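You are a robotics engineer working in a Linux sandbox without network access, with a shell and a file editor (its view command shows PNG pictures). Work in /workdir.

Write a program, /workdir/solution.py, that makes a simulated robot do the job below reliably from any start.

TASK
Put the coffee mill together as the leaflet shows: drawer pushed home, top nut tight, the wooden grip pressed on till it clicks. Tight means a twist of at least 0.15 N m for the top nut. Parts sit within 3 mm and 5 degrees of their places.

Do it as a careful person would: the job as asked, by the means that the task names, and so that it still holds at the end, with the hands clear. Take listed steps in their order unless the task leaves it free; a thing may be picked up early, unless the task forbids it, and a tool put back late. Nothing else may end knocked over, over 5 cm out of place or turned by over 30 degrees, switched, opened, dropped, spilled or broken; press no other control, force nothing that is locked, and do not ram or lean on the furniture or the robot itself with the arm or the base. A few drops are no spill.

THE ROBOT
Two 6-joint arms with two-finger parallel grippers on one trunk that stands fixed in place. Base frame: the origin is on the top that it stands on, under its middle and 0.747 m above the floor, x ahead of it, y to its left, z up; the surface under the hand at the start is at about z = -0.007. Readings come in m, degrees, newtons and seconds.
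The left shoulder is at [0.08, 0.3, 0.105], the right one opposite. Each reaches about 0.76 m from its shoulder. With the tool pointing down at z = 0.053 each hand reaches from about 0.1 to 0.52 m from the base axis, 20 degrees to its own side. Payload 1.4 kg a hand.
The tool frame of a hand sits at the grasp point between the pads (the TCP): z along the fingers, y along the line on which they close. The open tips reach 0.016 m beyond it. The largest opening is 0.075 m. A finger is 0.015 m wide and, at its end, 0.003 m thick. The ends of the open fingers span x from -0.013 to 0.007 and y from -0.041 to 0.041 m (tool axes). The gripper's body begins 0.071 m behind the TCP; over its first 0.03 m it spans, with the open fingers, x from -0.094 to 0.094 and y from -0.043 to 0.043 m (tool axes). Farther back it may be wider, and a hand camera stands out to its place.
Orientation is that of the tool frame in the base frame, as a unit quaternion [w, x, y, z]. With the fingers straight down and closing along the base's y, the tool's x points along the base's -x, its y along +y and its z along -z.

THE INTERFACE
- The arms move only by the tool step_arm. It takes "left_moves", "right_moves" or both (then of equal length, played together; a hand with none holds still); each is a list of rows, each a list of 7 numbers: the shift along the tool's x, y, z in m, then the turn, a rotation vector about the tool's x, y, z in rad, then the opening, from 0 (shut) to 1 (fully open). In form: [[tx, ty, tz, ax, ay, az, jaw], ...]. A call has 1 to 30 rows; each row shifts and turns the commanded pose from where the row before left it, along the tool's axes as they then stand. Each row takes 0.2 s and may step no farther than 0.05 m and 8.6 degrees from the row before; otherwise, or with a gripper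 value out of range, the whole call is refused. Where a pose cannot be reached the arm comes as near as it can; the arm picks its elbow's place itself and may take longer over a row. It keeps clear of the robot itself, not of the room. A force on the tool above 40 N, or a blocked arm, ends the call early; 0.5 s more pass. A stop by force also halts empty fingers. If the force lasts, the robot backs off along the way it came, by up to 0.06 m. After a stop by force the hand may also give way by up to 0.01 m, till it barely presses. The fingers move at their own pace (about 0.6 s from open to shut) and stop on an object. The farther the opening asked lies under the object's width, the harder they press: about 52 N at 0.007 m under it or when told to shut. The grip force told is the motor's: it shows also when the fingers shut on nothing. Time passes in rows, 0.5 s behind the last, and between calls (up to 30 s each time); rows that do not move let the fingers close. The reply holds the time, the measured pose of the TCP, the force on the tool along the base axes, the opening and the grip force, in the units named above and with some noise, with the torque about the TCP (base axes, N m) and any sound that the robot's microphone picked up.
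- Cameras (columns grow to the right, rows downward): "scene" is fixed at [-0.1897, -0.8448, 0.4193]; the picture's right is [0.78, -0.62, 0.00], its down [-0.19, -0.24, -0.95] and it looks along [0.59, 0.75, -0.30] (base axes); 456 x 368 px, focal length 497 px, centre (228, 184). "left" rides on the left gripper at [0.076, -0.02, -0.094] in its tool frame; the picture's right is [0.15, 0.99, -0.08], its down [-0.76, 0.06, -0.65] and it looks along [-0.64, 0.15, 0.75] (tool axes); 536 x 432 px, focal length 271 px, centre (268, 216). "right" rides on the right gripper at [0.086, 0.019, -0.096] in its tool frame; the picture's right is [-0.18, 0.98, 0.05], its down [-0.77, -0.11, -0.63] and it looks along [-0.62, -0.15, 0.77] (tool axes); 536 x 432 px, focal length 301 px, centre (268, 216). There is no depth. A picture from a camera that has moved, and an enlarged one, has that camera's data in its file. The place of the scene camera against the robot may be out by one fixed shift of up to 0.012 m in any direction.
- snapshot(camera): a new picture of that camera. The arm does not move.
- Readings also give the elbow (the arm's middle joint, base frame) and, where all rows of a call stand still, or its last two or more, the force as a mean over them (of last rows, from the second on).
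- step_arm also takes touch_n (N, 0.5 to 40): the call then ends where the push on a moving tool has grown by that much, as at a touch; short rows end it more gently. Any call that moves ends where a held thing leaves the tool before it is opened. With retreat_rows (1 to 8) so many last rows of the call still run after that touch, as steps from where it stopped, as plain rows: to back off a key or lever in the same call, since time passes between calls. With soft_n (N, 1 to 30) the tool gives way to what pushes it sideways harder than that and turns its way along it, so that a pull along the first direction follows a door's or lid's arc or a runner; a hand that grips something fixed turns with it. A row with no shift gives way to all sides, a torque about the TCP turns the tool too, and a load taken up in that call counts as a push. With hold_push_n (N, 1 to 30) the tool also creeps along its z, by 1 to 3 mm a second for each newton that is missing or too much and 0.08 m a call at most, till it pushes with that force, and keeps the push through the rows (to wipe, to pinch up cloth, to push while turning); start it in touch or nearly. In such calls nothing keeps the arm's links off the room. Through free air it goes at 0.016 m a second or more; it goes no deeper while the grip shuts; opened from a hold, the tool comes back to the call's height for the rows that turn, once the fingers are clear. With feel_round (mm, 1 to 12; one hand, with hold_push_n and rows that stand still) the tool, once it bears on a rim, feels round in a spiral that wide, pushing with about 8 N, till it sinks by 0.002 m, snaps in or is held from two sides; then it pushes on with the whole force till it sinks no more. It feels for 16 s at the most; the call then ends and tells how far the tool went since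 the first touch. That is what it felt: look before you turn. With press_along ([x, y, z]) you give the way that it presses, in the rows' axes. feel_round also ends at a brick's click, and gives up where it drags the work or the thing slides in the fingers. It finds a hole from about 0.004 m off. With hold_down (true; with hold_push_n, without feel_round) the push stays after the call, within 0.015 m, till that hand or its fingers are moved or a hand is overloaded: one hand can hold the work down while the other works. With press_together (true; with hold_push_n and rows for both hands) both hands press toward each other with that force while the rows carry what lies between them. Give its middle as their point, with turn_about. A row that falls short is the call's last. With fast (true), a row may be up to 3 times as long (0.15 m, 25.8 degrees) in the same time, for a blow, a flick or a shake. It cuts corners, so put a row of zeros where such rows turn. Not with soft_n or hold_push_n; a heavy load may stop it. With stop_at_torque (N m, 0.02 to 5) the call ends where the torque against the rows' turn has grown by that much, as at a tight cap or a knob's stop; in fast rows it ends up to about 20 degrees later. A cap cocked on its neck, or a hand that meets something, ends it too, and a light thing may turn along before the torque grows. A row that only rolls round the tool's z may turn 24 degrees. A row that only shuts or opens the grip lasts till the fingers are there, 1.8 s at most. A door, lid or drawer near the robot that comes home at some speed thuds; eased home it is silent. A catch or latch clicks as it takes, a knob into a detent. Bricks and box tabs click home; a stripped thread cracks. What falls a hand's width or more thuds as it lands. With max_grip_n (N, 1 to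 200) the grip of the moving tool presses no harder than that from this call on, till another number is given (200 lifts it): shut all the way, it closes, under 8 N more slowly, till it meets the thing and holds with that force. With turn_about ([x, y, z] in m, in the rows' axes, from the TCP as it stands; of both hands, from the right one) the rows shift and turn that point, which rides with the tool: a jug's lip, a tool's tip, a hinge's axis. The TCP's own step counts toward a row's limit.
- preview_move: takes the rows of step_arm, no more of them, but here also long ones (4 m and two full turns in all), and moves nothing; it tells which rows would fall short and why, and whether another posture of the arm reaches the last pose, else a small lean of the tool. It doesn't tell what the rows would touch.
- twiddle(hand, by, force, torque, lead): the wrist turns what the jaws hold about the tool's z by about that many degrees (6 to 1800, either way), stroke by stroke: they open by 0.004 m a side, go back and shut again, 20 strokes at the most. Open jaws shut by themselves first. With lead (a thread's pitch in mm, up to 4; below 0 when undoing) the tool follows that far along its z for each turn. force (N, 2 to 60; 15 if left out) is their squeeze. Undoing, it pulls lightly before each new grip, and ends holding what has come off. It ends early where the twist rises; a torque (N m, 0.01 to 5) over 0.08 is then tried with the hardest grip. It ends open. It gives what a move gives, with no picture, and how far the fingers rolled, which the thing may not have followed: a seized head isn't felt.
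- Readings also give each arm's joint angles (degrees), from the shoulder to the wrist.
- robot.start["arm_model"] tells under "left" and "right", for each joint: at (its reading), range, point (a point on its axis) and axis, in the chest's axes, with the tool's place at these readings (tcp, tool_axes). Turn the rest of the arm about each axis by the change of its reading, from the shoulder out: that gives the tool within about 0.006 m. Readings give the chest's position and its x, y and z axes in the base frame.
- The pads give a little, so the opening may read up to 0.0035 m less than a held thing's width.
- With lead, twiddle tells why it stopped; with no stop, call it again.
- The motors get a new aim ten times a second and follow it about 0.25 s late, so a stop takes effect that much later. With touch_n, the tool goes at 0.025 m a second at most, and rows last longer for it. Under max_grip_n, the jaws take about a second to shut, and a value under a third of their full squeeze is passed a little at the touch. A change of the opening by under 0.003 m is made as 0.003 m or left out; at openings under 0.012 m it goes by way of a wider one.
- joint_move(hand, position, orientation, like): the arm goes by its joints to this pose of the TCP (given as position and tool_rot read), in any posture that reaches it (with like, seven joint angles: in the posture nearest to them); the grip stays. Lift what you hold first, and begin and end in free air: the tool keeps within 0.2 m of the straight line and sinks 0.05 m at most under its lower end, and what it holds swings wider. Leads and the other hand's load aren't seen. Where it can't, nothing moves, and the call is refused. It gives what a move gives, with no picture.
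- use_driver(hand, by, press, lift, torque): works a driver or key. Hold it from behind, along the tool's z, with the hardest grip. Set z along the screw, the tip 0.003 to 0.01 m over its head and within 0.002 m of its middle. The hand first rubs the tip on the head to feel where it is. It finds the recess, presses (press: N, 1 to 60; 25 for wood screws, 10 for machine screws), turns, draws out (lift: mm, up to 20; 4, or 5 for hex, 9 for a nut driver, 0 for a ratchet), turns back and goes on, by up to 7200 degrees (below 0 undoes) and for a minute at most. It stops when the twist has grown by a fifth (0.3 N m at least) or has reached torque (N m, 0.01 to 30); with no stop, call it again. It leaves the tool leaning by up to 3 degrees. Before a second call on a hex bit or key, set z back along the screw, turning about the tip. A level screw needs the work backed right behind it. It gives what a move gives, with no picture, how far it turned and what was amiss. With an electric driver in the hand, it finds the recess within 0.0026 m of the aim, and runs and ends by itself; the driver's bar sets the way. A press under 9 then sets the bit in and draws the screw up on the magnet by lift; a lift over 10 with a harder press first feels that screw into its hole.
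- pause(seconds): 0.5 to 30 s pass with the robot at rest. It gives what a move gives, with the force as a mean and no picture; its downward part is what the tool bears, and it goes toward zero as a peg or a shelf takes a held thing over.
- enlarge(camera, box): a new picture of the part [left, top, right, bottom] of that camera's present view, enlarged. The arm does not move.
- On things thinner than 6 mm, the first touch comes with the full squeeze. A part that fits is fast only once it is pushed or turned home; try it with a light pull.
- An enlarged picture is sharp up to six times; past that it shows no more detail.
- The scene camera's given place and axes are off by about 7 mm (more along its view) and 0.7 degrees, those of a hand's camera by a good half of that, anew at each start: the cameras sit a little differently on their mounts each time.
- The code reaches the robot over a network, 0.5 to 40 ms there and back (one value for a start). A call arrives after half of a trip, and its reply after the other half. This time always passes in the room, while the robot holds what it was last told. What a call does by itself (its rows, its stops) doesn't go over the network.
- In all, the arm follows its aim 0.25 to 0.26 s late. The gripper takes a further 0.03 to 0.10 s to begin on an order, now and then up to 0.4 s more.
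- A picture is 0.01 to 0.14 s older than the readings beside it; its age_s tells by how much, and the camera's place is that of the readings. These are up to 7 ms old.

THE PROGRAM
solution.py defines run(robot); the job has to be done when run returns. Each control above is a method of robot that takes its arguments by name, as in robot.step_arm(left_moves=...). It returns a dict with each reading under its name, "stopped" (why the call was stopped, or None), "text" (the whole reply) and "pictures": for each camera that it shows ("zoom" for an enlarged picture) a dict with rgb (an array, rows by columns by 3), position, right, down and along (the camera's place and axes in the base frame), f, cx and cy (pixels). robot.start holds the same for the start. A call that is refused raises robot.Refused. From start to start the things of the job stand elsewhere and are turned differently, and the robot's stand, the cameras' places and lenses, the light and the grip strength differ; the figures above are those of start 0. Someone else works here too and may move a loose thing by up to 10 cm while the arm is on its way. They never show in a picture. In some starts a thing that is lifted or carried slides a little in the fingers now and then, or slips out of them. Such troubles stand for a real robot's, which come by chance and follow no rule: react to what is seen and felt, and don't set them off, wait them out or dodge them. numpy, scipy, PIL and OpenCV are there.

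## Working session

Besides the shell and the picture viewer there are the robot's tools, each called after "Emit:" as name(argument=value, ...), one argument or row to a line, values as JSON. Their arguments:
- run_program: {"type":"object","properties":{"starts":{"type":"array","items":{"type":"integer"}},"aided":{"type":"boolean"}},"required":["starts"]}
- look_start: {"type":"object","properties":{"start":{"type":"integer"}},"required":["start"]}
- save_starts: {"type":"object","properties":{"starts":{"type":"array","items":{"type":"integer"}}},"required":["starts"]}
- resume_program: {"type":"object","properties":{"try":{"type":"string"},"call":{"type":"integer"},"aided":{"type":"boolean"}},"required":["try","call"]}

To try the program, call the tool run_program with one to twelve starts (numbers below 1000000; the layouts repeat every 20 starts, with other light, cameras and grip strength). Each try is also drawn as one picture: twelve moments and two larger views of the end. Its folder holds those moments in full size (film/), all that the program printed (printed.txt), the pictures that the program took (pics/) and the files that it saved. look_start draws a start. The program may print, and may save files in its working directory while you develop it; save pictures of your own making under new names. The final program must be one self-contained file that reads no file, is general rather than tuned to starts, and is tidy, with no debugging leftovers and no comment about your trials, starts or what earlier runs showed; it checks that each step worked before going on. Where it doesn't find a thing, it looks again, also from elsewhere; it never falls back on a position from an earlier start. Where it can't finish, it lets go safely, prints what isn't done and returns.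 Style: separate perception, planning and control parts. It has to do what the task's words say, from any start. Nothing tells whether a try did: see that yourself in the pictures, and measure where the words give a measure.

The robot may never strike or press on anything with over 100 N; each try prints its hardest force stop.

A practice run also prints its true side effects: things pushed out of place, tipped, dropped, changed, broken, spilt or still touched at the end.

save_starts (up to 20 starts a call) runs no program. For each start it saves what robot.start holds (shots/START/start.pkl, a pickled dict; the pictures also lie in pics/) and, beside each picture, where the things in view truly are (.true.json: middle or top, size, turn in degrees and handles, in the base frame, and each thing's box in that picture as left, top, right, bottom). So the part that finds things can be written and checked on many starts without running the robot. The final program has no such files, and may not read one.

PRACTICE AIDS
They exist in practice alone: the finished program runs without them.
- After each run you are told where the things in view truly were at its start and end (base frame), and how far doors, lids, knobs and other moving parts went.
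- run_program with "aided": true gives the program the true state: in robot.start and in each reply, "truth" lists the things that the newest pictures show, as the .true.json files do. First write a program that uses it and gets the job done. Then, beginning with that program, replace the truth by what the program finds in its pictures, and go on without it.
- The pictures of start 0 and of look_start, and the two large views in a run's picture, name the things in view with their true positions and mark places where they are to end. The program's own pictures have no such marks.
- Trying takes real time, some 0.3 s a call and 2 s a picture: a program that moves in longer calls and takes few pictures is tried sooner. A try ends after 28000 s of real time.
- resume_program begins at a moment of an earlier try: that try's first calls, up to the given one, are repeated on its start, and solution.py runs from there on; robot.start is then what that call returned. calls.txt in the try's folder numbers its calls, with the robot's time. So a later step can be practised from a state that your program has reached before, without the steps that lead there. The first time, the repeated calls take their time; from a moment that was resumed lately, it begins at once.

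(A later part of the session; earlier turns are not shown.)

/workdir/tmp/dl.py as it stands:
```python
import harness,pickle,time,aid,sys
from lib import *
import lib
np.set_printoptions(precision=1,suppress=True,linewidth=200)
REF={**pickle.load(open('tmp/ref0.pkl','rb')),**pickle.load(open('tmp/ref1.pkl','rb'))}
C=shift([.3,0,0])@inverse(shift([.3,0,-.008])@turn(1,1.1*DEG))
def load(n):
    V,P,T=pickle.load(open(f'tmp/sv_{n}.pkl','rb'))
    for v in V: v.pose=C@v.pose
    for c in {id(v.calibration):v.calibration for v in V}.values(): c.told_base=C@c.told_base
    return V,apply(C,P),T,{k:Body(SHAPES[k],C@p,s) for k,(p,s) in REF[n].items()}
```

```bash
cd /workdir && wc -l src/*.py && cat tmp/p3.py
```

```text
    20 src/00_head.py
   164 src/10_geometry.py
   191 src/20_solids.py
    46 src/21_shapes.py
    14 src/22_gripper.py
   231 src/30_calibration.py
   233 src/32_fit.py
   110 src/34_search.py
    88 src/36_room.py
   168 src/40_scene.py
    79 src/42_tracking.py
   237 src/48_grasps.py
   409 src/50_planning.py
   285 src/60_control.py
   263 src/64_handling.py
   342 src/70_job.py
  2880 total
from dl import *
import os
VERB=int(os.environ.get('V',0))
class A(Arm):
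    def __init__(s,side,cal):
        s.side=side; s.calibration=cal; s.play=np.zeros(6); s.gap=s.opening=0; s.load=None; s._q=SURVEY[-1]*[SIDES[side],1,1,1,SIDES[side],SIDES[side]]
    q=property(lambda s:s._q)
def scene(n):
    S=harness.Un(open(f'tmp/sc_{n}.pkl','rb')).load(); V=load(n)[0]
    arms=[A(v.side,v.calibration) for v in V[:2]]; return S,arms,Planner(S,arms)
def why(S,arms,pl,n):
    b=S.parts[n]; g=grasps_for(n,b); T=b.pose@g.tools; T=np.stack([T,lifted(T,hover_height(b,T))]); gap=opening_for(g.width)
    print('WHY',n,b.middle()/MM,'yaw',heading(b.pose[:3,0])/DEG)
    for arm in arms:
        q=arm.joints_at(T); c=posture_cost(q); ks=np.flatnonzero(np.isfinite(c)); print(' ',arm.side,len(ks),'reachable; best room',np.nanmax(joint_room(q).min(0))/DEG)
        if len(ks):
            cl=np.array([pl.clearance(arm,x[ks],gap,part=b) for x in q])
            for k in ks[np.argsort(-cl.min(0))[:4]]:
                d={m:min(nearest([o],arm_balls(arm,q[:,k])).min(),nearest([o],finger_balls(arm,q[:,k],gap)).min() if o is not b else 1) for m,o in S.parts.items()}
                B=arm_balls(arm,q[:,k]); d['room']=(S.room.distance(B[...,:3])-B[...,3]).min(); F=finger_balls(arm,q[:,k],gap); d['roomF']=S.room.distance(F[...,:3]).min()
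                print('    pitch %.0f'%(np.arcsin(-T[0,k][2,0])/DEG),'c %.1f'%c[k],cl[:,list(ks).index(k)]/MM,{m:round(v/MM) for m,v in d.items() if v<.008},(q[0,k]/DEG).round())
def play(S,arms,pl):
    out=[]; parts=S.parts
    def do(n,m,tag=''):
        if m is None: out.append('%s%s:NONE!!'%(tag,n)); VERB and why(S,arms,pl,n); return
        T=m.stations[-1]@m.grasp
        out.append('%s%s:%s%.1f'%(tag,n[:3],m.arm.side[0].upper(),m.cost))
        if VERB: print('  ',n,m.arm.side,'cost %.1f'%m.cost,m.stations[-1][:3,3]/MM,'yaw %.0f'%(heading(m.stations[-1][:3,0])/DEG),'pitch %.0f'%(np.arcsin(-T[2,0])/DEG),(m.arm.joints_at(parts[n].pose@m.grasp)/DEG).round(),(m.arm.joints_at(T)/DEG).round())
        parts[n].pose=m.stations[-1]
    fixed={'holder','shaft'}
    for _ in range(9):
        site,way=pl.site(fixed)
        if way:
            m=pl.aside(way[0],site); do(way[0],m,'>')
            if m is None: fixed.add(way[0])
        elif not np.allclose(site,parts['mill'].pose):
            m=pl.mill_move(site); do('mill',m,'>')
            if m is None: break
        else: break
    out.append('@%.0f,%.0f,%.0f'%(*parts['mill'].pose[:2,3]*100,heading(parts['mill'].pose[:3,0])/DEG))
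    for n in 'drawer shaft ring hopper lid collar crank nut grip'.split():
        m=pl.fitting(n)
        for _ in range(3):
          if (m is None or m.cost>4) and n!='shaft':
            r=pl.aside(n,parts['mill'].pose)
            if r and (m is None or r.cost<m.cost): do(n,r,'>'); m=pl.fitting(n)
            else: break
        do(n,m)
        if m is None: parts[n].pose=ways_for(n,parts)[0,-1]
        S.stack.append(parts[n])
        x={'drawer':pl.push,'nut':pl.nut_work,'grip':pl.clamp}.get(n)
        if x:
            w=x(); out.append('(NONE!!)' if w is None else '(%s%.1f)'%(w.arm.side[0],w.cost))
            if n=='nut' and w: parts['crank'].pose=shift(parts['crank'].pose[:3,3])@turn(2,w.azimuth+10*DEG); out[-1]+='%.0f'%(w.azimuth/DEG)
    return ' '.join(out)
if __name__=='__main__':
  for n in map(int,sys.argv[1:]):
    t=time.time()
    try: print(n,play(*scene(n)),'%.0fs'%(time.time()-t),flush=True)
    except Trouble as e: print(n,e)
```

```bash
cd /workdir && cat src/48_grasps.py src/50_planning.py
```

```text
# ---------------------------------------------------------------------------
# Planning: grasps and places
# ---------------------------------------------------------------------------

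PAD = np.array([0, 0, 9 * MM])  # the middle of the fingertips' pads, in the tool frame
PITCHES, BOTH_WAYS = np.arange(-30, 36, 5) * DEG, np.array([0, np.pi])
SEATED = {  # how high (mm) each part rests once it is put on; the nut and the grip have farther to go from there
    "shaft": 59, "ring": 89.8, "hopper": 89.6, "lid": 145, "collar": 167, "crank": 178, "nut": 195.4, "grip": 186.7}
WEIGHTS = {"mill": 6.0, "drawer": 0.5, "shaft": 1.0, "ring": 1.0, "hopper": 1.5, "lid": 1.0, "crank": 0.6}  # N
SEAT_TOP, SHAFT_LENGTH, CRANK_RADIUS = 103, 140, 80.2  # mm
POST_RADIUS = 66 * MM  # how near to the shaft the fingers come that keep the crank from turning
STROKE = np.linspace(52, -52, 14) * DEG  # the hand's turn on the nut
DRAWER_HOME, DRAWER_GRASP, DRAWER_LENGTH = np.array([0, -53, 12]), np.array([0, 10, 18]), 96.8  # mm
OVER_SHAFT = SEATED["shaft"] + SHAFT_LENGTH + 10
GIRTHS = {  # how far down (mm) to take a round part, and how wide it is there
    "ring": ((0, 0, 14), 41.2), "lid": ((0, 0, 12), 22.8), "collar": ((0, 0, 2), 28), "nut": ((0, 0, 5), 23.4),
    "grip": ((0, 0, 14), 26)}
WAISTS = {  # the same for a part that has tipped over
    "grip": ((0, 0, 22), 26), "shaft": ((0, 0, 80), 9.6), "nut": ((0, 0, 11), 23.4), "collar": ((0, 0, 7), 28),
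    "ring": ((0, 0, 20), 41.2)}

# The narrow places on a part's way down: a height on the part, and the point (mm) of another part that it has to pass.
SHAFT_TIP = "shaft", (0, 0, SHAFT_LENGTH)
GATES = {
    "shaft": (0, "mill", (0, 0, 68)), "ring": (0, "mill", (0, 0, SEAT_TOP)), "hopper": (39, *SHAFT_TIP),
    "lid": (3, *SHAFT_TIP), "collar": (0, *SHAFT_TIP), "crank": (0, *SHAFT_TIP), "nut": (0, *SHAFT_TIP),
    "grip": (0, "crank", (CRANK_RADIUS, 0, 27.5))}


def pinch(point, yaw, pitch):
    """Tool poses whose pads are over a point and whose tips reach down to it.

    The camera side faces `yaw`, and a positive pitch lowers it.
    """
    below_pad = np.maximum(6.5 * np.sin(pitch), -10 * np.sin(pitch)) * MM + 7 * MM * np.cos(pitch)
    return lifted(shift(point) @ turn(2, yaw) @ turn(1, pitch) @ turn(0, np.pi), below_pad) @ shift(-PAD)


@dataclass
class Grasps:
    """Ways to take a part: tool poses in the part's frame, and what each one costs."""
    tools: np.ndarray
    costs: np.ndarray
    width: float


def pinches(body, point, width, yaws=ALL_ROUND, pitches=PITCHES, best=10 * DEG):
    yaw, pitch = (a.ravel() for a in np.meshgrid(yaws, pitches))
    return Grasps(pinch(np.array(point) * MM * body.scale, yaw, pitch), np.abs(pitch - best) / (30 * DEG),
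                  width * MM * body.scale)


def pinches_from_above(body, point, width, yaws, best):
    """Grasps with the pads on a point of a body, whichever way up it lies; the yaws are those against the table."""
    level = pinches(body, (0, 0, 0), width, yaws, best=best)
    level.tools[:, :3, 3] += np.maximum(body.point(point) - apply(level.tools, PAD), [-np.inf, -np.inf, 0.5 * MM])
    return replace(level, tools=inverse(body.pose) @ level.tools)


def grasps_for(name, body):
    if name in WAISTS and lean(body.pose) > 40 * DEG:
        yaws = heading(body.pose[:3, 2]) + BOTH_WAYS if lying(body) else ALL_ROUND
        return pinches_from_above(body, *WAISTS[name], yaws, -25 * DEG)
    if name == "mill":
        return pinches(body, (0, 0, 92), 58.6, ALL_ROUND[np.abs(np.cos(ALL_ROUND)) > 0.4], best=0)
    if name == "drawer":
        return pinches(body, DRAWER_GRASP, 56.8, [-np.pi / 2], np.arange(20, 46, 5) * DEG, best=35 * DEG)
    if name == "shaft":
        return pinches(body, (0, 0, 92), 9.6, pitches=np.arange(-30, 61, 10) * DEG, best=30 * DEG)
    if name == "hopper":
        rim = pinches(body, (0, 41.7, 48), 2, BOTH_WAYS, np.arange(30, 61, 5) * DEG, best=35 * DEG)
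        return Grasps((turn(2, ALL_ROUND)[:, None] @ rim.tools).reshape(-1, 4, 4), np.tile(rim.costs, len(ALL_ROUND)),
                      rim.width)
    if name == "crank":
        return pinches(body, (0, 0, 2), 18.8, np.array([-30, 30, 150, 210]) * DEG, best=20 * DEG)
    return pinches(body, *GIRTHS[name], best=20 * DEG)


def spare_grasps(name, body):
    """More ways to take a part, which will do for moving it on the table."""
    pitches, along = np.arange(-50, 51, 5) * DEG, heading(body.pose[:3, 2])
    if name == "drawer":
        return [pinches(body, (0, y, 14), 56.8, BOTH_WAYS + np.pi / 2, pitches) for y in (12, 45, 80)] + [
            pinches(body, (0, 94.4, 14), 4.7, BOTH_WAYS)]
    if name == "crank":
        return [pinches(body, (45, 0, 1.5), 11, BOTH_WAYS, pitches),
                pinches(body, (CRANK_RADIUS, 0, 11), 5.8, ALL_ROUND[np.abs(np.sin(ALL_ROUND)) > 0.6], pitches)]
    if name == "hopper" and lying(body):
        return [pinches_from_above(body, (0, 0, 10), 67.4, along + BOTH_WAYS, 0)]
    if name in WAISTS and lying(body):
        return [pinches_from_above(body, *WAISTS[name], along + np.array([-25, 25, 155, 205]) * DEG, 0)]
    return [pinches(body, *GIRTHS[name], np.arange(0, 360, 7.5) * DEG, pitches)] if name in GIRTHS else []


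def opening_for(width):
    return min(width + 18 * MM, FULL_GAP)


def hover_height(body, tool):
    """How far above a grasp the fingers are well clear of the part, and a part on the mill has come off."""
    off = ((SEAT_TOP + 14 if body.shape is SHAPES["shaft"] else OVER_SHAFT) * MM - body.pose[2, 3]) * (body.pose[2, 3] > 0.05)
    return np.maximum(body.skin()[:, 2].max() + 24 * MM - apply(tool, PAD)[..., 2], max(off, 30 * MM))


def stacked(mill, heights, yaws=ALL_ROUND):
    """Poses on the mill's axis: for each yaw, one at each of the heights (mm)."""
    return mill.pose @ turn(2, yaws)[:, None] @ lifted(np.eye(4), np.array(heights) * MM * mill.scale)


def drawer_pose(mill, out, up=0.0):
    """The drawer's pose when it is pulled out and raised by so much (mm)."""
    out, up = np.broadcast_arrays(out, up)
    return mill.pose @ shift((DRAWER_HOME + np.stack([0 * out, -out, up], -1)) * MM * mill.scale)


def drawer_out(mill, pose):
    """How far (mm) a drawer at this pose is pulled out."""
    return DRAWER_HOME[1] - (inverse(mill.pose) @ pose)[1, 3] / (MM * mill.scale)


def place_for(name, parts, yaw):
    """The pose in which a part rests on the mill, turned by a yaw against it."""
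    if name == "drawer":
        return drawer_pose(parts["mill"], np.clip(drawer_out(parts["mill"], parts[name].pose), 0, 85))
    pose = stacked(parts["mill"], [SEATED[name]], np.array([yaw]))[0, 0]
    if name == "grip":
        pose[:2, 3] = parts["crank"].point((CRANK_RADIUS, 0, 8))[:2]
    return pose


def seats_for(name, parts):
    """The poses, on the mill or in the holder, that a part may have dropped into from where it was last seen."""
    body, seats = parts[name], []
    if name in (*SEATED, "drawer"):
        seats.append(place_for(name, parts, yaw_on(parts["mill"], body.pose)))
    if name == "shaft":
        seats.append(lifted(parts["holder"].pose, SHAFT_IN_HOLDER))
    return [seat for seat in seats if norm((seat - body.pose)[:2, 3]) < 0.03]


def gate_for(name, parts, yaw):
    """The pose in which a part comes to the narrow place that it has to pass."""
    mouth, target, point = GATES[name]
    pose = parts["mill"].pose @ turn(2, yaw)
    pose[:3, 3] = parts[target].point(point)
    return pose @ shift([0, 0, -mouth * MM * parts[name].scale])


def misplacement(name, parts):
    """How far a part is beside its place and above it, and how far it leans."""
    pose = inverse(place_for(name, parts, 0)) @ parts[name].pose
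    return norm(pose[:2, 3]), pose[2, 3], lean(pose)


def in_place(name, parts):
    """Whether a part rests where it should. The crank droops, and the nut may rock, till the nut is down."""
    beside, above, tilt = misplacement(name, parts)
    if name == "drawer":
        return bool(beside < 5 * MM and above < 4 * MM and tilt < 17 * DEG)
    loose = name in ("crank", "nut")
    return bool(beside < 4 * MM and -(10 if name == "nut" else 3) * MM < above < (2.3 + loose) * MM and tilt < (5 + 4 * loose) * DEG)


def lane_tools(mill, up):
    """The hand behind the drawer, when that is right out and when it is home."""
    return drawer_pose(mill, [112, 0], up) @ pinch(DRAWER_GRASP * MM, -np.pi / 2, 35 * DEG)


def ways_for(name, parts):
    """The ways by which a part can come to its place on the mill."""
    mill = parts["mill"]
    if name == "drawer":
        return drawer_pose(mill, [[112, 112, 28]], [45, 1.5, 1.5])
    if name == "shaft":
        return stacked(mill, [SEAT_TOP + 14, SEATED[name]], np.arange(6) * 60 * DEG)
    if name == "ring":
        ways = np.repeat(stacked(mill, [OVER_SHAFT + 8, 170, 140, 110, SEATED[name]], np.array([0, np.pi])), 2, 0)
        for way, base in zip(ways, itertools.cycle(ARM_BASES.values())):
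            tilt = from_twist(np.r_[0, 0, 0, 25 * DEG * unit(np.cross(mill.pose[:3, 3] - base[:3, 3], UP))])
            for pose in way[:2]:
                middle = apply(pose, [0, 0, 7 * MM])
                pose[:] = about(middle, tilt) @ pose
        return ways
    if name == "crank":
        yaws = wrap(yaw_on(mill, parts["shaft"].pose) + np.arange(6) * 60 * DEG)
        return stacked(mill, [OVER_SHAFT, SEATED[name]], yaws)
    if name == "grip":
        yaw = yaw_on(mill, parts["crank"].pose)
        pin = mill.at(mill.pose @ turn(2, yaw) @ shift([CRANK_RADIUS * MM * mill.scale, 0, 0]))
        return stacked(pin, [SEATED["crank"] + 37, SEATED[name]])
    return stacked(mill, [OVER_SHAFT, SEATED[name]])


def pushers():
    """Tool poses, in the drawer's frame, in which nearly shut fingertips touch its knob."""
    yaw, pitch = (a.ravel() for a in np.meshgrid(np.array([-20, 0, 20]) * DEG, np.array([35, 45, 55]) * DEG))
    tools = (shift(np.array([0, -17.4, 10]) * MM) @ turn(2, yaw - np.pi / 2) @ turn(1, pitch) @ turn(0, np.pi)
             @ shift([3 * MM, 0, -TIP]))
    return Grasps(tools, (np.abs(yaw) + np.abs(pitch - 45 * DEG)) / (15 * DEG), 6 * MM)


def nut_tools(nut, yaws, pitch):
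    return pinch(nut.point((0, 0, 5)), np.asarray(yaws), np.full(np.shape(yaws), pitch))


def post_tools(mill, azimuth):
    """Shut fingers that point at the shaft: first outside the crank's circle, then in its way."""
    points = [mill.point((0, 0, 172)) + apply(turn(2, azimuth), [radius * mill.scale, 0, 0]) for radius in (0.11, POST_RADIUS)]
    return pinch(np.array(points), azimuth - 5 * DEG, 75 * DEG)


def clamps(crank):
    """Level tool poses, in the crank's frame, in which the open fingers lie over the grip and under the crank's end."""
    yaw, roll = (a.ravel() for a in np.meshgrid(ALL_ROUND, [np.pi / 2, -np.pi / 2]))
    middle = np.array([CRANK_RADIUS, 0, 21.7]) * MM * crank.scale
    return Grasps(shift(middle) @ turn(2, yaw) @ turn(1, np.pi / 2) @ turn(2, roll) @ shift(-PAD), 0 * yaw, FULL_GAP)


@dataclass
class Transfer:
    """Which arm takes a part, how, and through which poses the part comes to its place."""
    arm: object
    grasp: np.ndarray
    width: float
    stations: np.ndarray
    cost: float


@dataclass
class NutWork:
    """Which arm turns the nut, from where, and how the other one holds the crank back."""
    arm: object
    yaw: float
    pitch: float
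    post: np.ndarray
    azimuth: float
    cost: float
# ---------------------------------------------------------------------------
# Planning: clearance, routes and viewpoints
# ---------------------------------------------------------------------------

FINGER_POINTS = np.array([(x, y, z) for z in (16, 9, 2, -11, -22, -34, -46)
                          for x in np.linspace(7, np.interp(-z, (-16, 11, 34, 46), (-10, -28, -58, -94)), 2 + (16 - z) // 15)
                          for y in (0, np.interp(-z, (-16, 11, 46), (3, 6, 21)))]) * MM
HAND_BALLS = np.array([(x, y, -70, 22) for x in (-84, -58, -32, -6) for y in (-45, -15, 15, 45)]
                      + [(-44, 0, z, 37) for z in (-110, -145, -180)] + [(-82, 0, -100, 26), (10, 0, -118, 14),
                                                                         (45, 0, -113, 16)]) * MM
TRUNK_BALLS = np.array([(-0.12 * z, 0, z, 0.058) for z in np.arange(0, 0.7, 0.05)])
FOOT_BALLS = np.array([(0, 0, 0, 0.065), *((0, y, -0.075, 0.065) for y in (-0.06, 0, 0.06))])  # from an arm's shoulder
FAR = 0.06  # clearances beyond this count as this


def joint_room(q):
    """How far the joints stay from their limits; negative or NaN where they can't get there."""
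    return np.minimum(q - JOINT_MIN, JOINT_MAX - q).min(-1)


def arm_balls(arm, q):
    """Balls (centre and radius) that cover an arm, but for its fingers."""
    joints = apply(arm.calibration.base, arm_points(q))
    shares = [(0, s) for s in (0.4, 0.6, 0.8)] + [(1, s) for s in np.linspace(0, 1, 6)] + [(2, 0.6)]
    links = np.stack([joints[..., k, :] * (1 - s) + joints[..., k + 1, :] * s for k, s in shares], -2)
    wrist_motor = joints[..., 3:, :] - 0.065 * (turn(2, q[..., 0]) @ turn(1, q[..., 1:4].sum(-1)))[..., None, :3, 0]
    camera = apply(arm.calibration.mount, [0, 0, -13 * MM])
    hand = apply(arm.pose_at(q), np.vstack([HAND_BALLS[:, :3], camera]))
    return as_balls(np.concatenate([links, wrist_motor, hand], -2),
                    np.r_[np.full(len(shares), 0.05), 0.048, HAND_BALLS[:, 3], 0.023])


def as_balls(points, radii=0.0):
    return np.concatenate([points, np.broadcast_to(radii, points.shape[:-1])[..., None]], -1)


def finger_balls(arm, q, gap):
    one = FINGER_POINTS + [0, gap / 2, 0]
    return as_balls(apply(arm.pose_at(q), np.vstack([one, one * [1, -1, 1]])))


def cover(arm, q, gap):
    """Balls that cover a whole arm."""
    return np.concatenate([arm_balls(arm, q), finger_balls(arm, q, gap)[..., ::3, :] + [0, 0, 0, 3 * MM]], -2)


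def apart(balls, others):
    """For each row of balls, the least distance to any of the other balls."""
    others = np.reshape(others, (-1, 4))
    gaps = (cdist(balls[..., :3].reshape(-1, 3), others[:, :3]) - others[:, 3]).min(1)
    return (gaps.reshape(balls.shape[:-1]) - balls[..., 3]).min(-1)


def nearest(bodies, balls):
    """For each row of balls, the least distance to any of the bodies."""
    points, radii = balls[..., :3], balls[..., 3]
    out = np.full(points.shape[:-1], FAR)
    for body in bodies:
        corners = body.corners()
        beyond = np.maximum(corners.min(0) - points, points - corners.max(0)).max(-1)
        near = beyond - radii < np.minimum(out.min(-1, keepdims=True), FAR / 2)
        if near.any():
            out[near] = np.minimum(out[near], body.distance(points[near]) - radii[near])
    return out.min(-1)


def shortfall(value, least, enough):
    """A cost that is 0 where there is enough of something, 1 at the least that will do and infinite below it."""
    return np.where(value >= least, np.maximum(enough - value, 0) / (enough - least), np.inf)

< truncated lines 308-418 >
        known = {}
        for scatter, most_sway in zip((0.15, 0.3, 0.5, 0.8), np.array([12, 17, 28, 180]) * DEG):
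            fresh = (ends[0] + np.linspace(-0.1, 1.1, len(verticals))[:, None] * (ends[1] - ends[0])
                     + self.random.normal([0, -0.5, -0.3, 0, 0, 0], size=(len(verticals), 6)) * scatter)
            nodes = np.vstack([nodes, fresh if load is None or most_sway > 1 else levelled(fresh, verticals)])
            nodes[2:] = np.clip(nodes[2:], JOINT_MIN + 5 * DEG, JOINT_MAX - 5 * DEG)
            sways = np.maximum(sway((nodes + nodes[:, None]) / 2), np.maximum.outer(sway(nodes), sway(nodes)))
            costs = (cdist(nodes * weights, nodes * weights) + 0.05 + 8 * sways ** 2) * (sways < most_sway)
            shut = self.clearance(arm, nodes, load=load) < np.r_[-1, -1, np.full(len(nodes) - 2, margin)]
            costs[shut] = costs[:, shut] = 0
            for _ in range(120):
                for (i, j), is_free in known.items():
                    costs[i, j] = costs[j, i] = costs[i, j] * is_free
                before = dijkstra(costs, indices=1, return_predecessors=True)[1]
                if before[0] < 0:
                    break
                chain = [0]
                while chain[-1] != 1:
                    chain.append(before[chain[-1]])
                for pair in itertools.pairwise(chain):
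                    if pair not in known:
                        known[pair] = free(*nodes[list(pair)])
                if all(known[pair] for pair in itertools.pairwise(chain)):
                    return list(nodes[chain[1:]])
        raise Trouble(f"no free way for the {arm.side} arm")

    def viewpoint(self, arm, points, distance, elevation, merit=None, blockers=(), keep_off=None, floor=0.06):
        """A free posture from which the hand's camera sees the points.

        `merit` rates the directions from the points to the camera; the arm stays away from the balls `keep_off`
        and above the height `floor`.
        """
        cameras = arm.calibration.base @ self.tools @ arm.calibration.mount
        middle = np.mean(points, axis=0)
        local, offset = apply(inverse(cameras), middle), cameras[:, :3, 3] - middle
        across, down = (local[:, :2] / np.maximum(local[:, 2:], 1e-6)).T
        score = (-((norm(offset, axis=1) - distance) / 0.08) ** 2
                 - ((np.arcsin(unit(offset)[:, 2]) - elevation) / (18 * DEG)) ** 2
                 - 0.3 * norm(self.postures - arm.q, axis=1) + (merit(unit(offset)) if merit else 0))
        score -= 40 * (np.maximum(np.abs(across) - 0.5, 0) + np.maximum(np.abs(down + 0.25) - 0.2, 0)).clip(max=1)
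        score += self.random.uniform(0, 2 * self.whim, len(score))
        best, best_score = None, -np.inf
        for batch in np.argsort(-score)[:6000].reshape(-1, 20):
            if score[batch[0]] < best_score:
                break
            balls = cover(arm, self.postures[batch], arm.opening)
            good = (balls[..., 2] - balls[..., 3])[:, 3:].min(1) > floor
            if keep_off is not None:
                good &= apart(balls, keep_off) > 0.04
            if good.any():
                good &= self.clearance(arm, self.postures[batch]) > 22 * MM
            for k in batch[good]:
                score[k] -= 12 * np.mean(np.any([body.hides(points, cameras[k, :3, 3]) for body in blockers], axis=0))
                if score[k] > best_score:
                    best, best_score = k, score[k]
        if best is None:
            raise Trouble(f"no place for the {arm.side} camera to look from")
        dbg("viewpoint", best_score, level=2)  #DBG
        return self.postures[best]

    def effort(self, arm, paths, gap, part, least=4 * MM):
        """What each of some tool paths to a part costs an arm."""
        q = arm.joints_at(paths.swapaxes(0, 1))
        costs = posture_cost(q) + self.random.uniform(0, self.whim, len(paths))
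        live = np.isfinite(costs)
        if live.any():
            space = np.min([self.clearance(arm, some[live], gap, part=part) for some in q], axis=0)
            costs[live] += 2.2 * shortfall(space, least, 3 * least + 3 * MM)
        return costs

    def reach(self, paths, grasps, part):
        """Of some tool paths to a part, one for each of the grasps, the best as a transfer of the bare tool, or None."""
        totals = {arm: grasps.costs + self.effort(arm, paths, grasps.width, part) for arm in self.arms}
        return cheapest(Transfer(arm, grasps.tools[total.argmin()], grasps.width, paths[total.argmin()], total.min())
                        for arm, total in totals.items() if np.isfinite(total.min()))

    def taking(self, arm, body, grasps, least=1.5 * MM):
        tools = body.pose @ grasps.tools
        paths = np.stack([lifted(tools, hover_height(body, tools)), tools], 1)
        return self.effort(arm, paths, opening_for(grasps.width), body, least)

    def transfer(self, body, grasps, ways, way_costs=0.0):
        """The best arm, grasp and way, or None. A way lists the part's poses from free air to its place."""
        found, weight = [], WEIGHTS.get(self.scene.name_of(body), 0)
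        for arm in [arm for arm in self.arms if arm.load is body] or self.arms:
            if arm.load is body:
                grasps = Grasps(inverse(arm.hold)[None], np.zeros(1), grasps.width)
            puts = arm.joints_at(ways.swapaxes(0, 1)[:, :, None] @ grasps.tools)
            costs = grasps.costs + np.reshape(way_costs, (-1, 1)) + posture_cost(puts)
            if arm.load is not body:
                live = np.isfinite(costs).any(0)
                costs[:, live] += self.taking(arm, body, replace(grasps, tools=grasps.tools[live]))
                way, grasp = np.nonzero(np.isfinite(costs))
                takes = arm.joints_at(lifted(body.pose @ grasps.tools, 30 * MM))
                if len(way):
                    costs[way, grasp] += (1 + weight) * forced_sway(takes[grasp], puts[0, way, grasp]) / (40 * DEG)
            order = np.argsort(costs, axis=None)[:min(200, np.isfinite(costs).sum())]
            for way, grasp in zip(*np.unravel_index(order, costs.shape)):
                load = body.at(inverse(grasps.tools[grasp]))
                if self.clearance(arm, puts[:, way, grasp], grasps.width + 8 * MM, load, body).min() > 3 * MM:
                    found.append(Transfer(arm, grasps.tools[grasp], grasps.width, ways[way], costs[way, grasp]))
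                    break
        return cheapest(found)

    def fitting(self, name):
        """The transfer that brings a part to its place on the mill, or None."""
        body = self.scene.parts[name]
        return self.transfer(body, grasps_for(name, body), ways_for(name, self.scene.parts))

    def push(self):
        """The fingertips' way behind the drawer's knob, from well clear of it to just beyond home."""
        options, parts = pushers(), self.scene.parts
        out, up = drawer_out(parts["mill"], parts["drawer"].pose), misplacement("drawer", parts)[1] / MM
        paths = drawer_pose(parts["mill"], [out + 24, out + 8, -6], [8, up, 0]) @ options.tools[:, None]
        return self.reach(paths, options, parts["drawer"])

    def clamp(self):
        options, parts = clamps(self.scene.parts["crank"]), self.scene.parts
        paths = parts["crank"].pose @ options.tools[:, None] @ lifted(np.eye(4), np.array([-40 * MM, 0]))
        return self.reach(paths, options, parts["grip"])

    def nut_work(self):
        """How to turn the nut and hold the crank back, so that the crank's end stays where it is easy to reach."""
        mill, crank, nut = (self.scene.parts[name] for name in ("mill", "crank", "nut"))
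        found = []
        for arm, side, pitch in itertools.product(self.arms, np.array([0, -15, 15]) * DEG, np.array([30, 36]) * DEG):
            helper, yaw = self.other(arm), heading(arm.shoulder - nut.middle()) + side
            q = arm.joints_at(nut_tools(nut, yaw + STROKE, pitch))
            cost = posture_cost(q) + (abs(side) + 3 * pitch - 90 * DEG) / (60 * DEG)
            if not np.isfinite(cost) or self.clearance(arm, q, opening_for(24 * MM), part=nut).min() < 5 * MM:
                continue
            swept = cover(arm, q, opening_for(24 * MM))
            for azimuth in heading(helper.shoulder - nut.middle()) + np.arange(-45, 46, 10) * DEG:
                post = post_tools(mill, azimuth)
                post_q = helper.joints_at(post)
                total = cost + posture_cost(post_q) + shortfall(abs(wrap(azimuth - heading(crank.pose[:3, 0]))), 17 * DEG, 25 * DEG)
                if np.isfinite(total):
                    total += (2 * shortfall(apart(cover(helper, post_q, 0), swept).min(), 8 * MM, 30 * MM)
                              + shortfall(self.clearance(helper, post_q, 0, part=crank).min(), 6 * MM, 20 * MM))
                if np.isfinite(total):
                    found.append(NutWork(arm, yaw, pitch, post, azimuth, total))
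        return cheapest(found)

    def site(self, fixed):
        """Where the mill should stand, and the names of the parts in the way there; `fixed` ones have to stay."""
        mill = self.scene.parts["mill"]
        grid = np.meshgrid(np.arange(0.255, 0.42, 0.015), np.arange(-0.12, 0.13, 0.015), 0, ALL_ROUND)
        sites = np.concatenate([[mill.pose], (shift(np.stack(grid[:3], -1)) @ turn(2, grid[3])).reshape(-1, 4, 4)])
        reach = np.max([norm(sites[:, :2, 3] - arm.shoulder[:2], axis=1) for arm in self.arms], axis=0)
        costs = np.maximum(reach - 0.39, 0) / 0.025 + norm(sites[:, :2, 3] - mill.pose[:2, 3], axis=1) / 0.3
        costs[1:] += 1.6 + np.abs(wrap(heading(sites[1:, :3, 0]) - heading(mill.pose[:3, 0]))) / np.pi
        costs += shortfall(self.scene.room.distance(apply(sites, mill.shape.skin)).min(1), 18 * MM, 50 * MM)
        live = np.isfinite(costs)
        with supposing(self.scene, "parts", {}):
            costs[live] += np.min([sum(self.effort(arm, lane_tools(mill.at(sites[live, None]), up), 0, mill.at(shift(-UP)), least)
                                       for up, least in ((0, 5 * MM), (45, 14 * MM))) for arm in self.arms], axis=0)
        crowding = {name: 1.2 * np.minimum(shortfall(distance_from_site(sites, body.skin()), 16 * MM, 45 * MM), 1)
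                    for name, body in self.scene.parts.items() if body not in self.scene.stack}
        costs += sum(some * (1 + 9 * (name in fixed) * some ** 4) for name, some in crowding.items())
        best = np.inf, None, []
        for k in np.argsort(costs)[:40]:
            if costs[k] < best[0] - 0.3:
                names = sorted((name for name in crowding if self.hinders(name, mill.at(sites[k]))), key="drawer".__eq__)
                total = costs[k] + sum(20 if name in fixed else 1.2 - crowding[name][k] for name in names)
                best = min(best, (total, sites[k], names), key=lambda option: option[0])
        if best[1] is None:
            raise Trouble("no place where the mill could be worked on")
        dbg("site", best[1][:3, 3] / MM, heading(best[1][:3, 0]) / DEG, "cost", best[0], costs[0], best[2])  #DBG
        return best[1:]

    def hinders(self, name, mill):
        """Whether a part would be in the way of a mill and its drawer, or too near it to be taken."""
        body, hopper = self.scene.parts[name], self.scene.parts["hopper"]
        space = distance_from_site(mill.pose[None], body.skin())[0]
        if space < 16 * MM or space > 0.1 or name == "holder":
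            return space < 16 * MM
        tower = {"mill": mill}
        if name not in ("drawer", "shaft", "ring", "hopper"):
            tower["hopper"] = hopper.at(stacked(mill, [SEATED["hopper"] + 10])[0, 0])
        with supposing(self.scene, "parts", tower):
            return min(self.taking(arm, body, grasps_for(name, body), 5 * MM).min() for arm in self.arms) > 2.2

    def mill_move(self, site):
        """The transfer that brings the mill to its site, turned as nearly right as one grasp allows."""
        mill = self.scene.parts["mill"]
        ways = lifted((site @ turn(2, ALL_ROUND))[:, None], np.array([25 * MM, 0]))
        return self.transfer(mill, grasps_for("mill", mill), ways, 2 * np.abs(wrap(ALL_ROUND)) + 2 * (ALL_ROUND > 0))

    def aside(self, name, site):
        """The transfer that sets a part down clear of the mill's site, where it is easy to take.

        What has tipped over is stood up if one grasp will do; what is upside down is first tipped onto its side.
        """
        body = self.scene.parts[name]
        tip = min(RESTS[name], key=lambda tip: abs(tip * DEG - lean(body.pose)))
        models = [body.at(turn(0, some * DEG)) for some in sorted({min(tip, 110), RESTS[name][0]})]
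        rests = np.array([shift(-model.middle() * [1, 1, 0]) @ settled(model) for model in models])
        radius = max(norm(body.at(rest).skin()[:, :2], axis=1).max() for rest in rests)
        spots = ground_cells(np.array([[0.1, -0.6], [0.5, 0.61]]), 0.02).reshape(-1, 3)
        others = np.vstack([other.skin() for other in self.scene.parts.values() if other is not body])
        space = np.min([cdist(spots[:, :2], others[:, :2]).min(1), distance_from_site(shift(-spots) @ site, [[0, 0, 0]]),
                        self.scene.room.bare(spots)], axis=0) - radius
        reach = np.min([norm(spots[:, :2] - arm.shoulder[:2], axis=1) for arm in self.arms], axis=0)
        costs = (2 * shortfall(space, 12 * MM, 60 * MM) + ((reach - 0.3) / 0.09) ** 2
                 + norm(spots[:, :2] - body.middle()[:2], axis=1) / 0.3)
        found = []
        for _ in range(10):
            k = costs.argmin()
            if costs[k] >= min([move.cost - 1 for move in found], default=np.inf):
                break
            poses = shift(spots[k]) @ turn(2, ALL_ROUND[::2]) @ rests[:, None]
            ways = lifted(poses.reshape(-1, 1, 4, 4), np.array([30 * MM, 0]))
            way_costs = costs[k] + np.concatenate([self.follow_up(name, some, site) for some in poses])
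            found += filter(None, (self.transfer(body, grasps, ways, way_costs + 0.7 * min(rank, 1))
                                   for rank, grasps in enumerate([grasps_for(name, body), *spare_grasps(name, body)])))
            costs[norm(spots - spots[k], axis=1) < 0.07] = np.inf
        return cheapest(found)

    def follow_up(self, name, poses, site):
        """What it will cost to fit a part from each of some poses all round, if need be after turning it once more."""
        parts, arms, costs = self.scene.parts, [copy.copy(arm) for arm in self.arms], []
        for arm in arms:
            arm.load = None
        for pose in poses[:1] if name in ROUND and lean(poses[0]) < 5 * DEG else poses:
            with supposing(parts["mill"], "pose", site), supposing(parts[name], "pose", pose), supposing(self, "arms", arms):
                costs.append(getattr(self.fitting(name), "cost", 12))
        turns = np.abs(wrap(heading(poses[:, :3, 0]) - heading(poses[:, None, :3, 0])))
        return (costs + 3 * (turns > 0) + turns).min(1)
```

```bash
cd /workdir && sed -n 68,185p src/50_planning.py
```

```text
    """A cost that is 0 where there is enough of something, 1 at the least that will do and infinite below it."""
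    return np.where(value >= least, np.maximum(enough - value, 0) / (enough - least), np.inf)


def posture_cost(q):
    """What it costs for joints to be near their limits, or for the arm to reach far; worst of the first axis."""
    reach = norm(tool_pose(q)[..., :2, 3], axis=-1).max(0)
    return 1.8 * shortfall(joint_room(q).min(0), 4 * DEG, 16 * DEG) + np.fmax(reach - 0.42, 0) / 0.08


def levelled(q, verticals):
    """The postures with the tool turned on the spot till given directions (tool axes) point up, where that is in reach."""
    tools = tool_pose(q)
    axes = np.cross(unit(verticals), tools[:, 2, :3])
    angles = np.arctan2(norm(axes, axis=1), (unit(verticals) * tools[:, 2, :3]).sum(1))
    tools[:, :3, :3] @= Rotation.from_rotvec(unit(axes) * angles[:, None]).as_matrix()
    level = joints_for(tools)
    return np.where(np.isfinite(level).all(1, keepdims=True), level, q)


def forced_sway(starts, ends):
    """How far the joints' limits make a load tip halfway between two postures."""
    verticals = tool_pose(starts)[:, 2, :3] + tool_pose(ends)[:, 2, :3]
    return np.maximum(5 * DEG - joint_room(levelled((starts + ends) / 2, verticals)), 0)


def cheapest(options):
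    return min(options, key=lambda option: option.cost, default=None)


def distance_from_site(sites, points):
    """How far some points are from the ground that the mill, its drawer and the hand behind that need."""
    local = apply(inverse(sites), points) / MM
    lane = np.where(local[..., 2] > 14, 155, 100)
    beyond = [np.abs(local[..., :2]) - 64, np.stack([np.abs(local[..., 0]) - 35, np.abs(local[..., 1] + lane) - lane], -1)]
    return norm(np.maximum(beyond, 0), axis=-1).min((0, 2)) * MM


@contextlib.contextmanager
def supposing(thing, attribute, value):
    """Plans as if something were otherwise."""
    real = getattr(thing, attribute)
    setattr(thing, attribute, value)
    try:
        yield
    finally:
        setattr(thing, attribute, real)


class Planner:
    """Finds postures and routes that keep an arm clear of everything."""

    def __init__(self, scene, arms):
        self.scene, self.arms = scene, list(arms)
        self.random = np.random.default_rng(1)
        self.whim = 0.0  # how much chance goes into the choices, so that one that keeps failing isn't repeated
        postures = self.random.uniform(np.array([-110, -45, 30, 10, -75, -110]) * DEG,
                                       np.array([110, 60, 140, 82, 75, 110]) * DEG, (150000, 6))
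        tools = tool_pose(postures)
        sound = (tools[:, 2, 2] < -0.2) & (np.abs(tools[:, 2, 3] - 0.12) < 0.18) & (norm(tools[:, :2, 3], axis=1) > 0.16)
        self.postures, self.tools = postures[sound], tools[sound]

    def other(self, arm):
        return next(other for other in self.arms if other is not arm)

    def clearance(self, arm, q, gap=None, load=None, part=None):
        """Least distance of the arm from all else, for each posture; `load` is a body posed in the tool frame.

        With `part`, the hand is about to take or place that part: the fingers may then come close to things,
        the load may touch what it goes on, and the other arm is taken to make way.
        """
        solid, tips = arm_balls(arm, q), finger_balls(arm, q, arm.gap if gap is None else gap)
        bodies = [body for body in self.scene.parts.values() if body not in (arm.load, part)]
        slack = 0 if part is None else 3 * MM
        out = np.minimum(nearest(bodies + [part] * (load is None and slack > 0), solid), nearest(bodies, tips) + slack)
        if load is not None:
            carried = as_balls(apply(arm.pose_at(q), load.skin()))
            passed = [body for body in bodies if not slack or body not in self.scene.stack]
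            out = np.minimum(out, nearest(passed, carried))
            tips = np.concatenate([tips, carried], -2)
        balls = np.concatenate([solid, tips], -2)
        room = self.scene.room.distance(balls[..., :3]) + slack * min(self.whim, 2)
        above_table = balls[..., 2] + 3 * slack * (balls[..., 3] == 0)
        other = self.other(arm)
        robot = [TRUNK_BALLS, FOOT_BALLS + [*arm.shoulder, 0], FOOT_BALLS + [*other.shoulder, 0.02]]
        if part is None:
            robot.append(cover(other, other.q, other.gap))
        moving = np.concatenate([solid[:, 3:], tips[:, ::3]], -2)
        folded = norm(moving[:, 8:, None, :3] - solid[:, None, :3, :3], axis=-1) - moving[:, 8:, 3:] - solid[0, 0, 3]
        return np.min([out, (np.minimum(room, above_table) - balls[..., 3]).min(1), apart(moving, np.vstack(robot)),
                       folded.min((1, 2))], axis=0)

    def route(self, arm, goal, margin=18 * MM):
        """Joint waypoints to a posture, which keep a load level. Near its ends the route may be as tight as they are."""
        load = None if arm.load is None else arm.load.at(arm.hold)
        ends = np.array([arm.q, goal])
        if not joint_room(goal) > 0:
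            raise Trouble(f"a pose is out of the {arm.side} arm's reach")
        tight = self.clearance(arm, ends, load=load) - 1.5 * MM
        weights = np.array([1, 1, 1, 0.6, 0.5, 0.3])
        verticals = unit(np.linspace(*tool_pose(ends)[:, 2, :3], 120))

        def free(a, b):
            q = np.linspace(a, b, 2 + int(norm((b - a) * weights) / (2 * DEG)))
            need = np.minimum(margin, (tight + 0.06 * norm((q[:, None] - ends) * weights, axis=-1)).min(1))
            return all(np.all(self.clearance(arm, q[k::4], load=load) >= need[k::4]) for k in (0, 2, 1, 3) if k < len(q))

        def sway(q):
            return np.arccos((tool_pose(q)[..., 2, :3] @ verticals[::7].T).max(-1).clip(-1, 1)) * (load is not None)

        if sway(ends.mean(0)) < 8 * DEG and free(*ends):
            return [goal]
        raised = arm.joints_at(lifted(arm.pose_at(ends)[:, None], np.array([0.04, 0.09, 0.15]))).reshape(-1, 6)
        nodes = np.vstack([ends, raised[np.isfinite(raised).all(1)]])
        known = {}
        for scatter, most_sway in zip((0.15, 0.3, 0.5, 0.8), np.array([12, 17, 28, 180]) * DEG):
            fresh = (ends[0] + np.linspace(-0.1, 1.1, len(verticals))[:, None] * (ends[1] - ends[0])
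                     + self.random.normal([0, -0.5, -0.3, 0, 0, 0], size=(len(verticals), 6)) * scatter)
```

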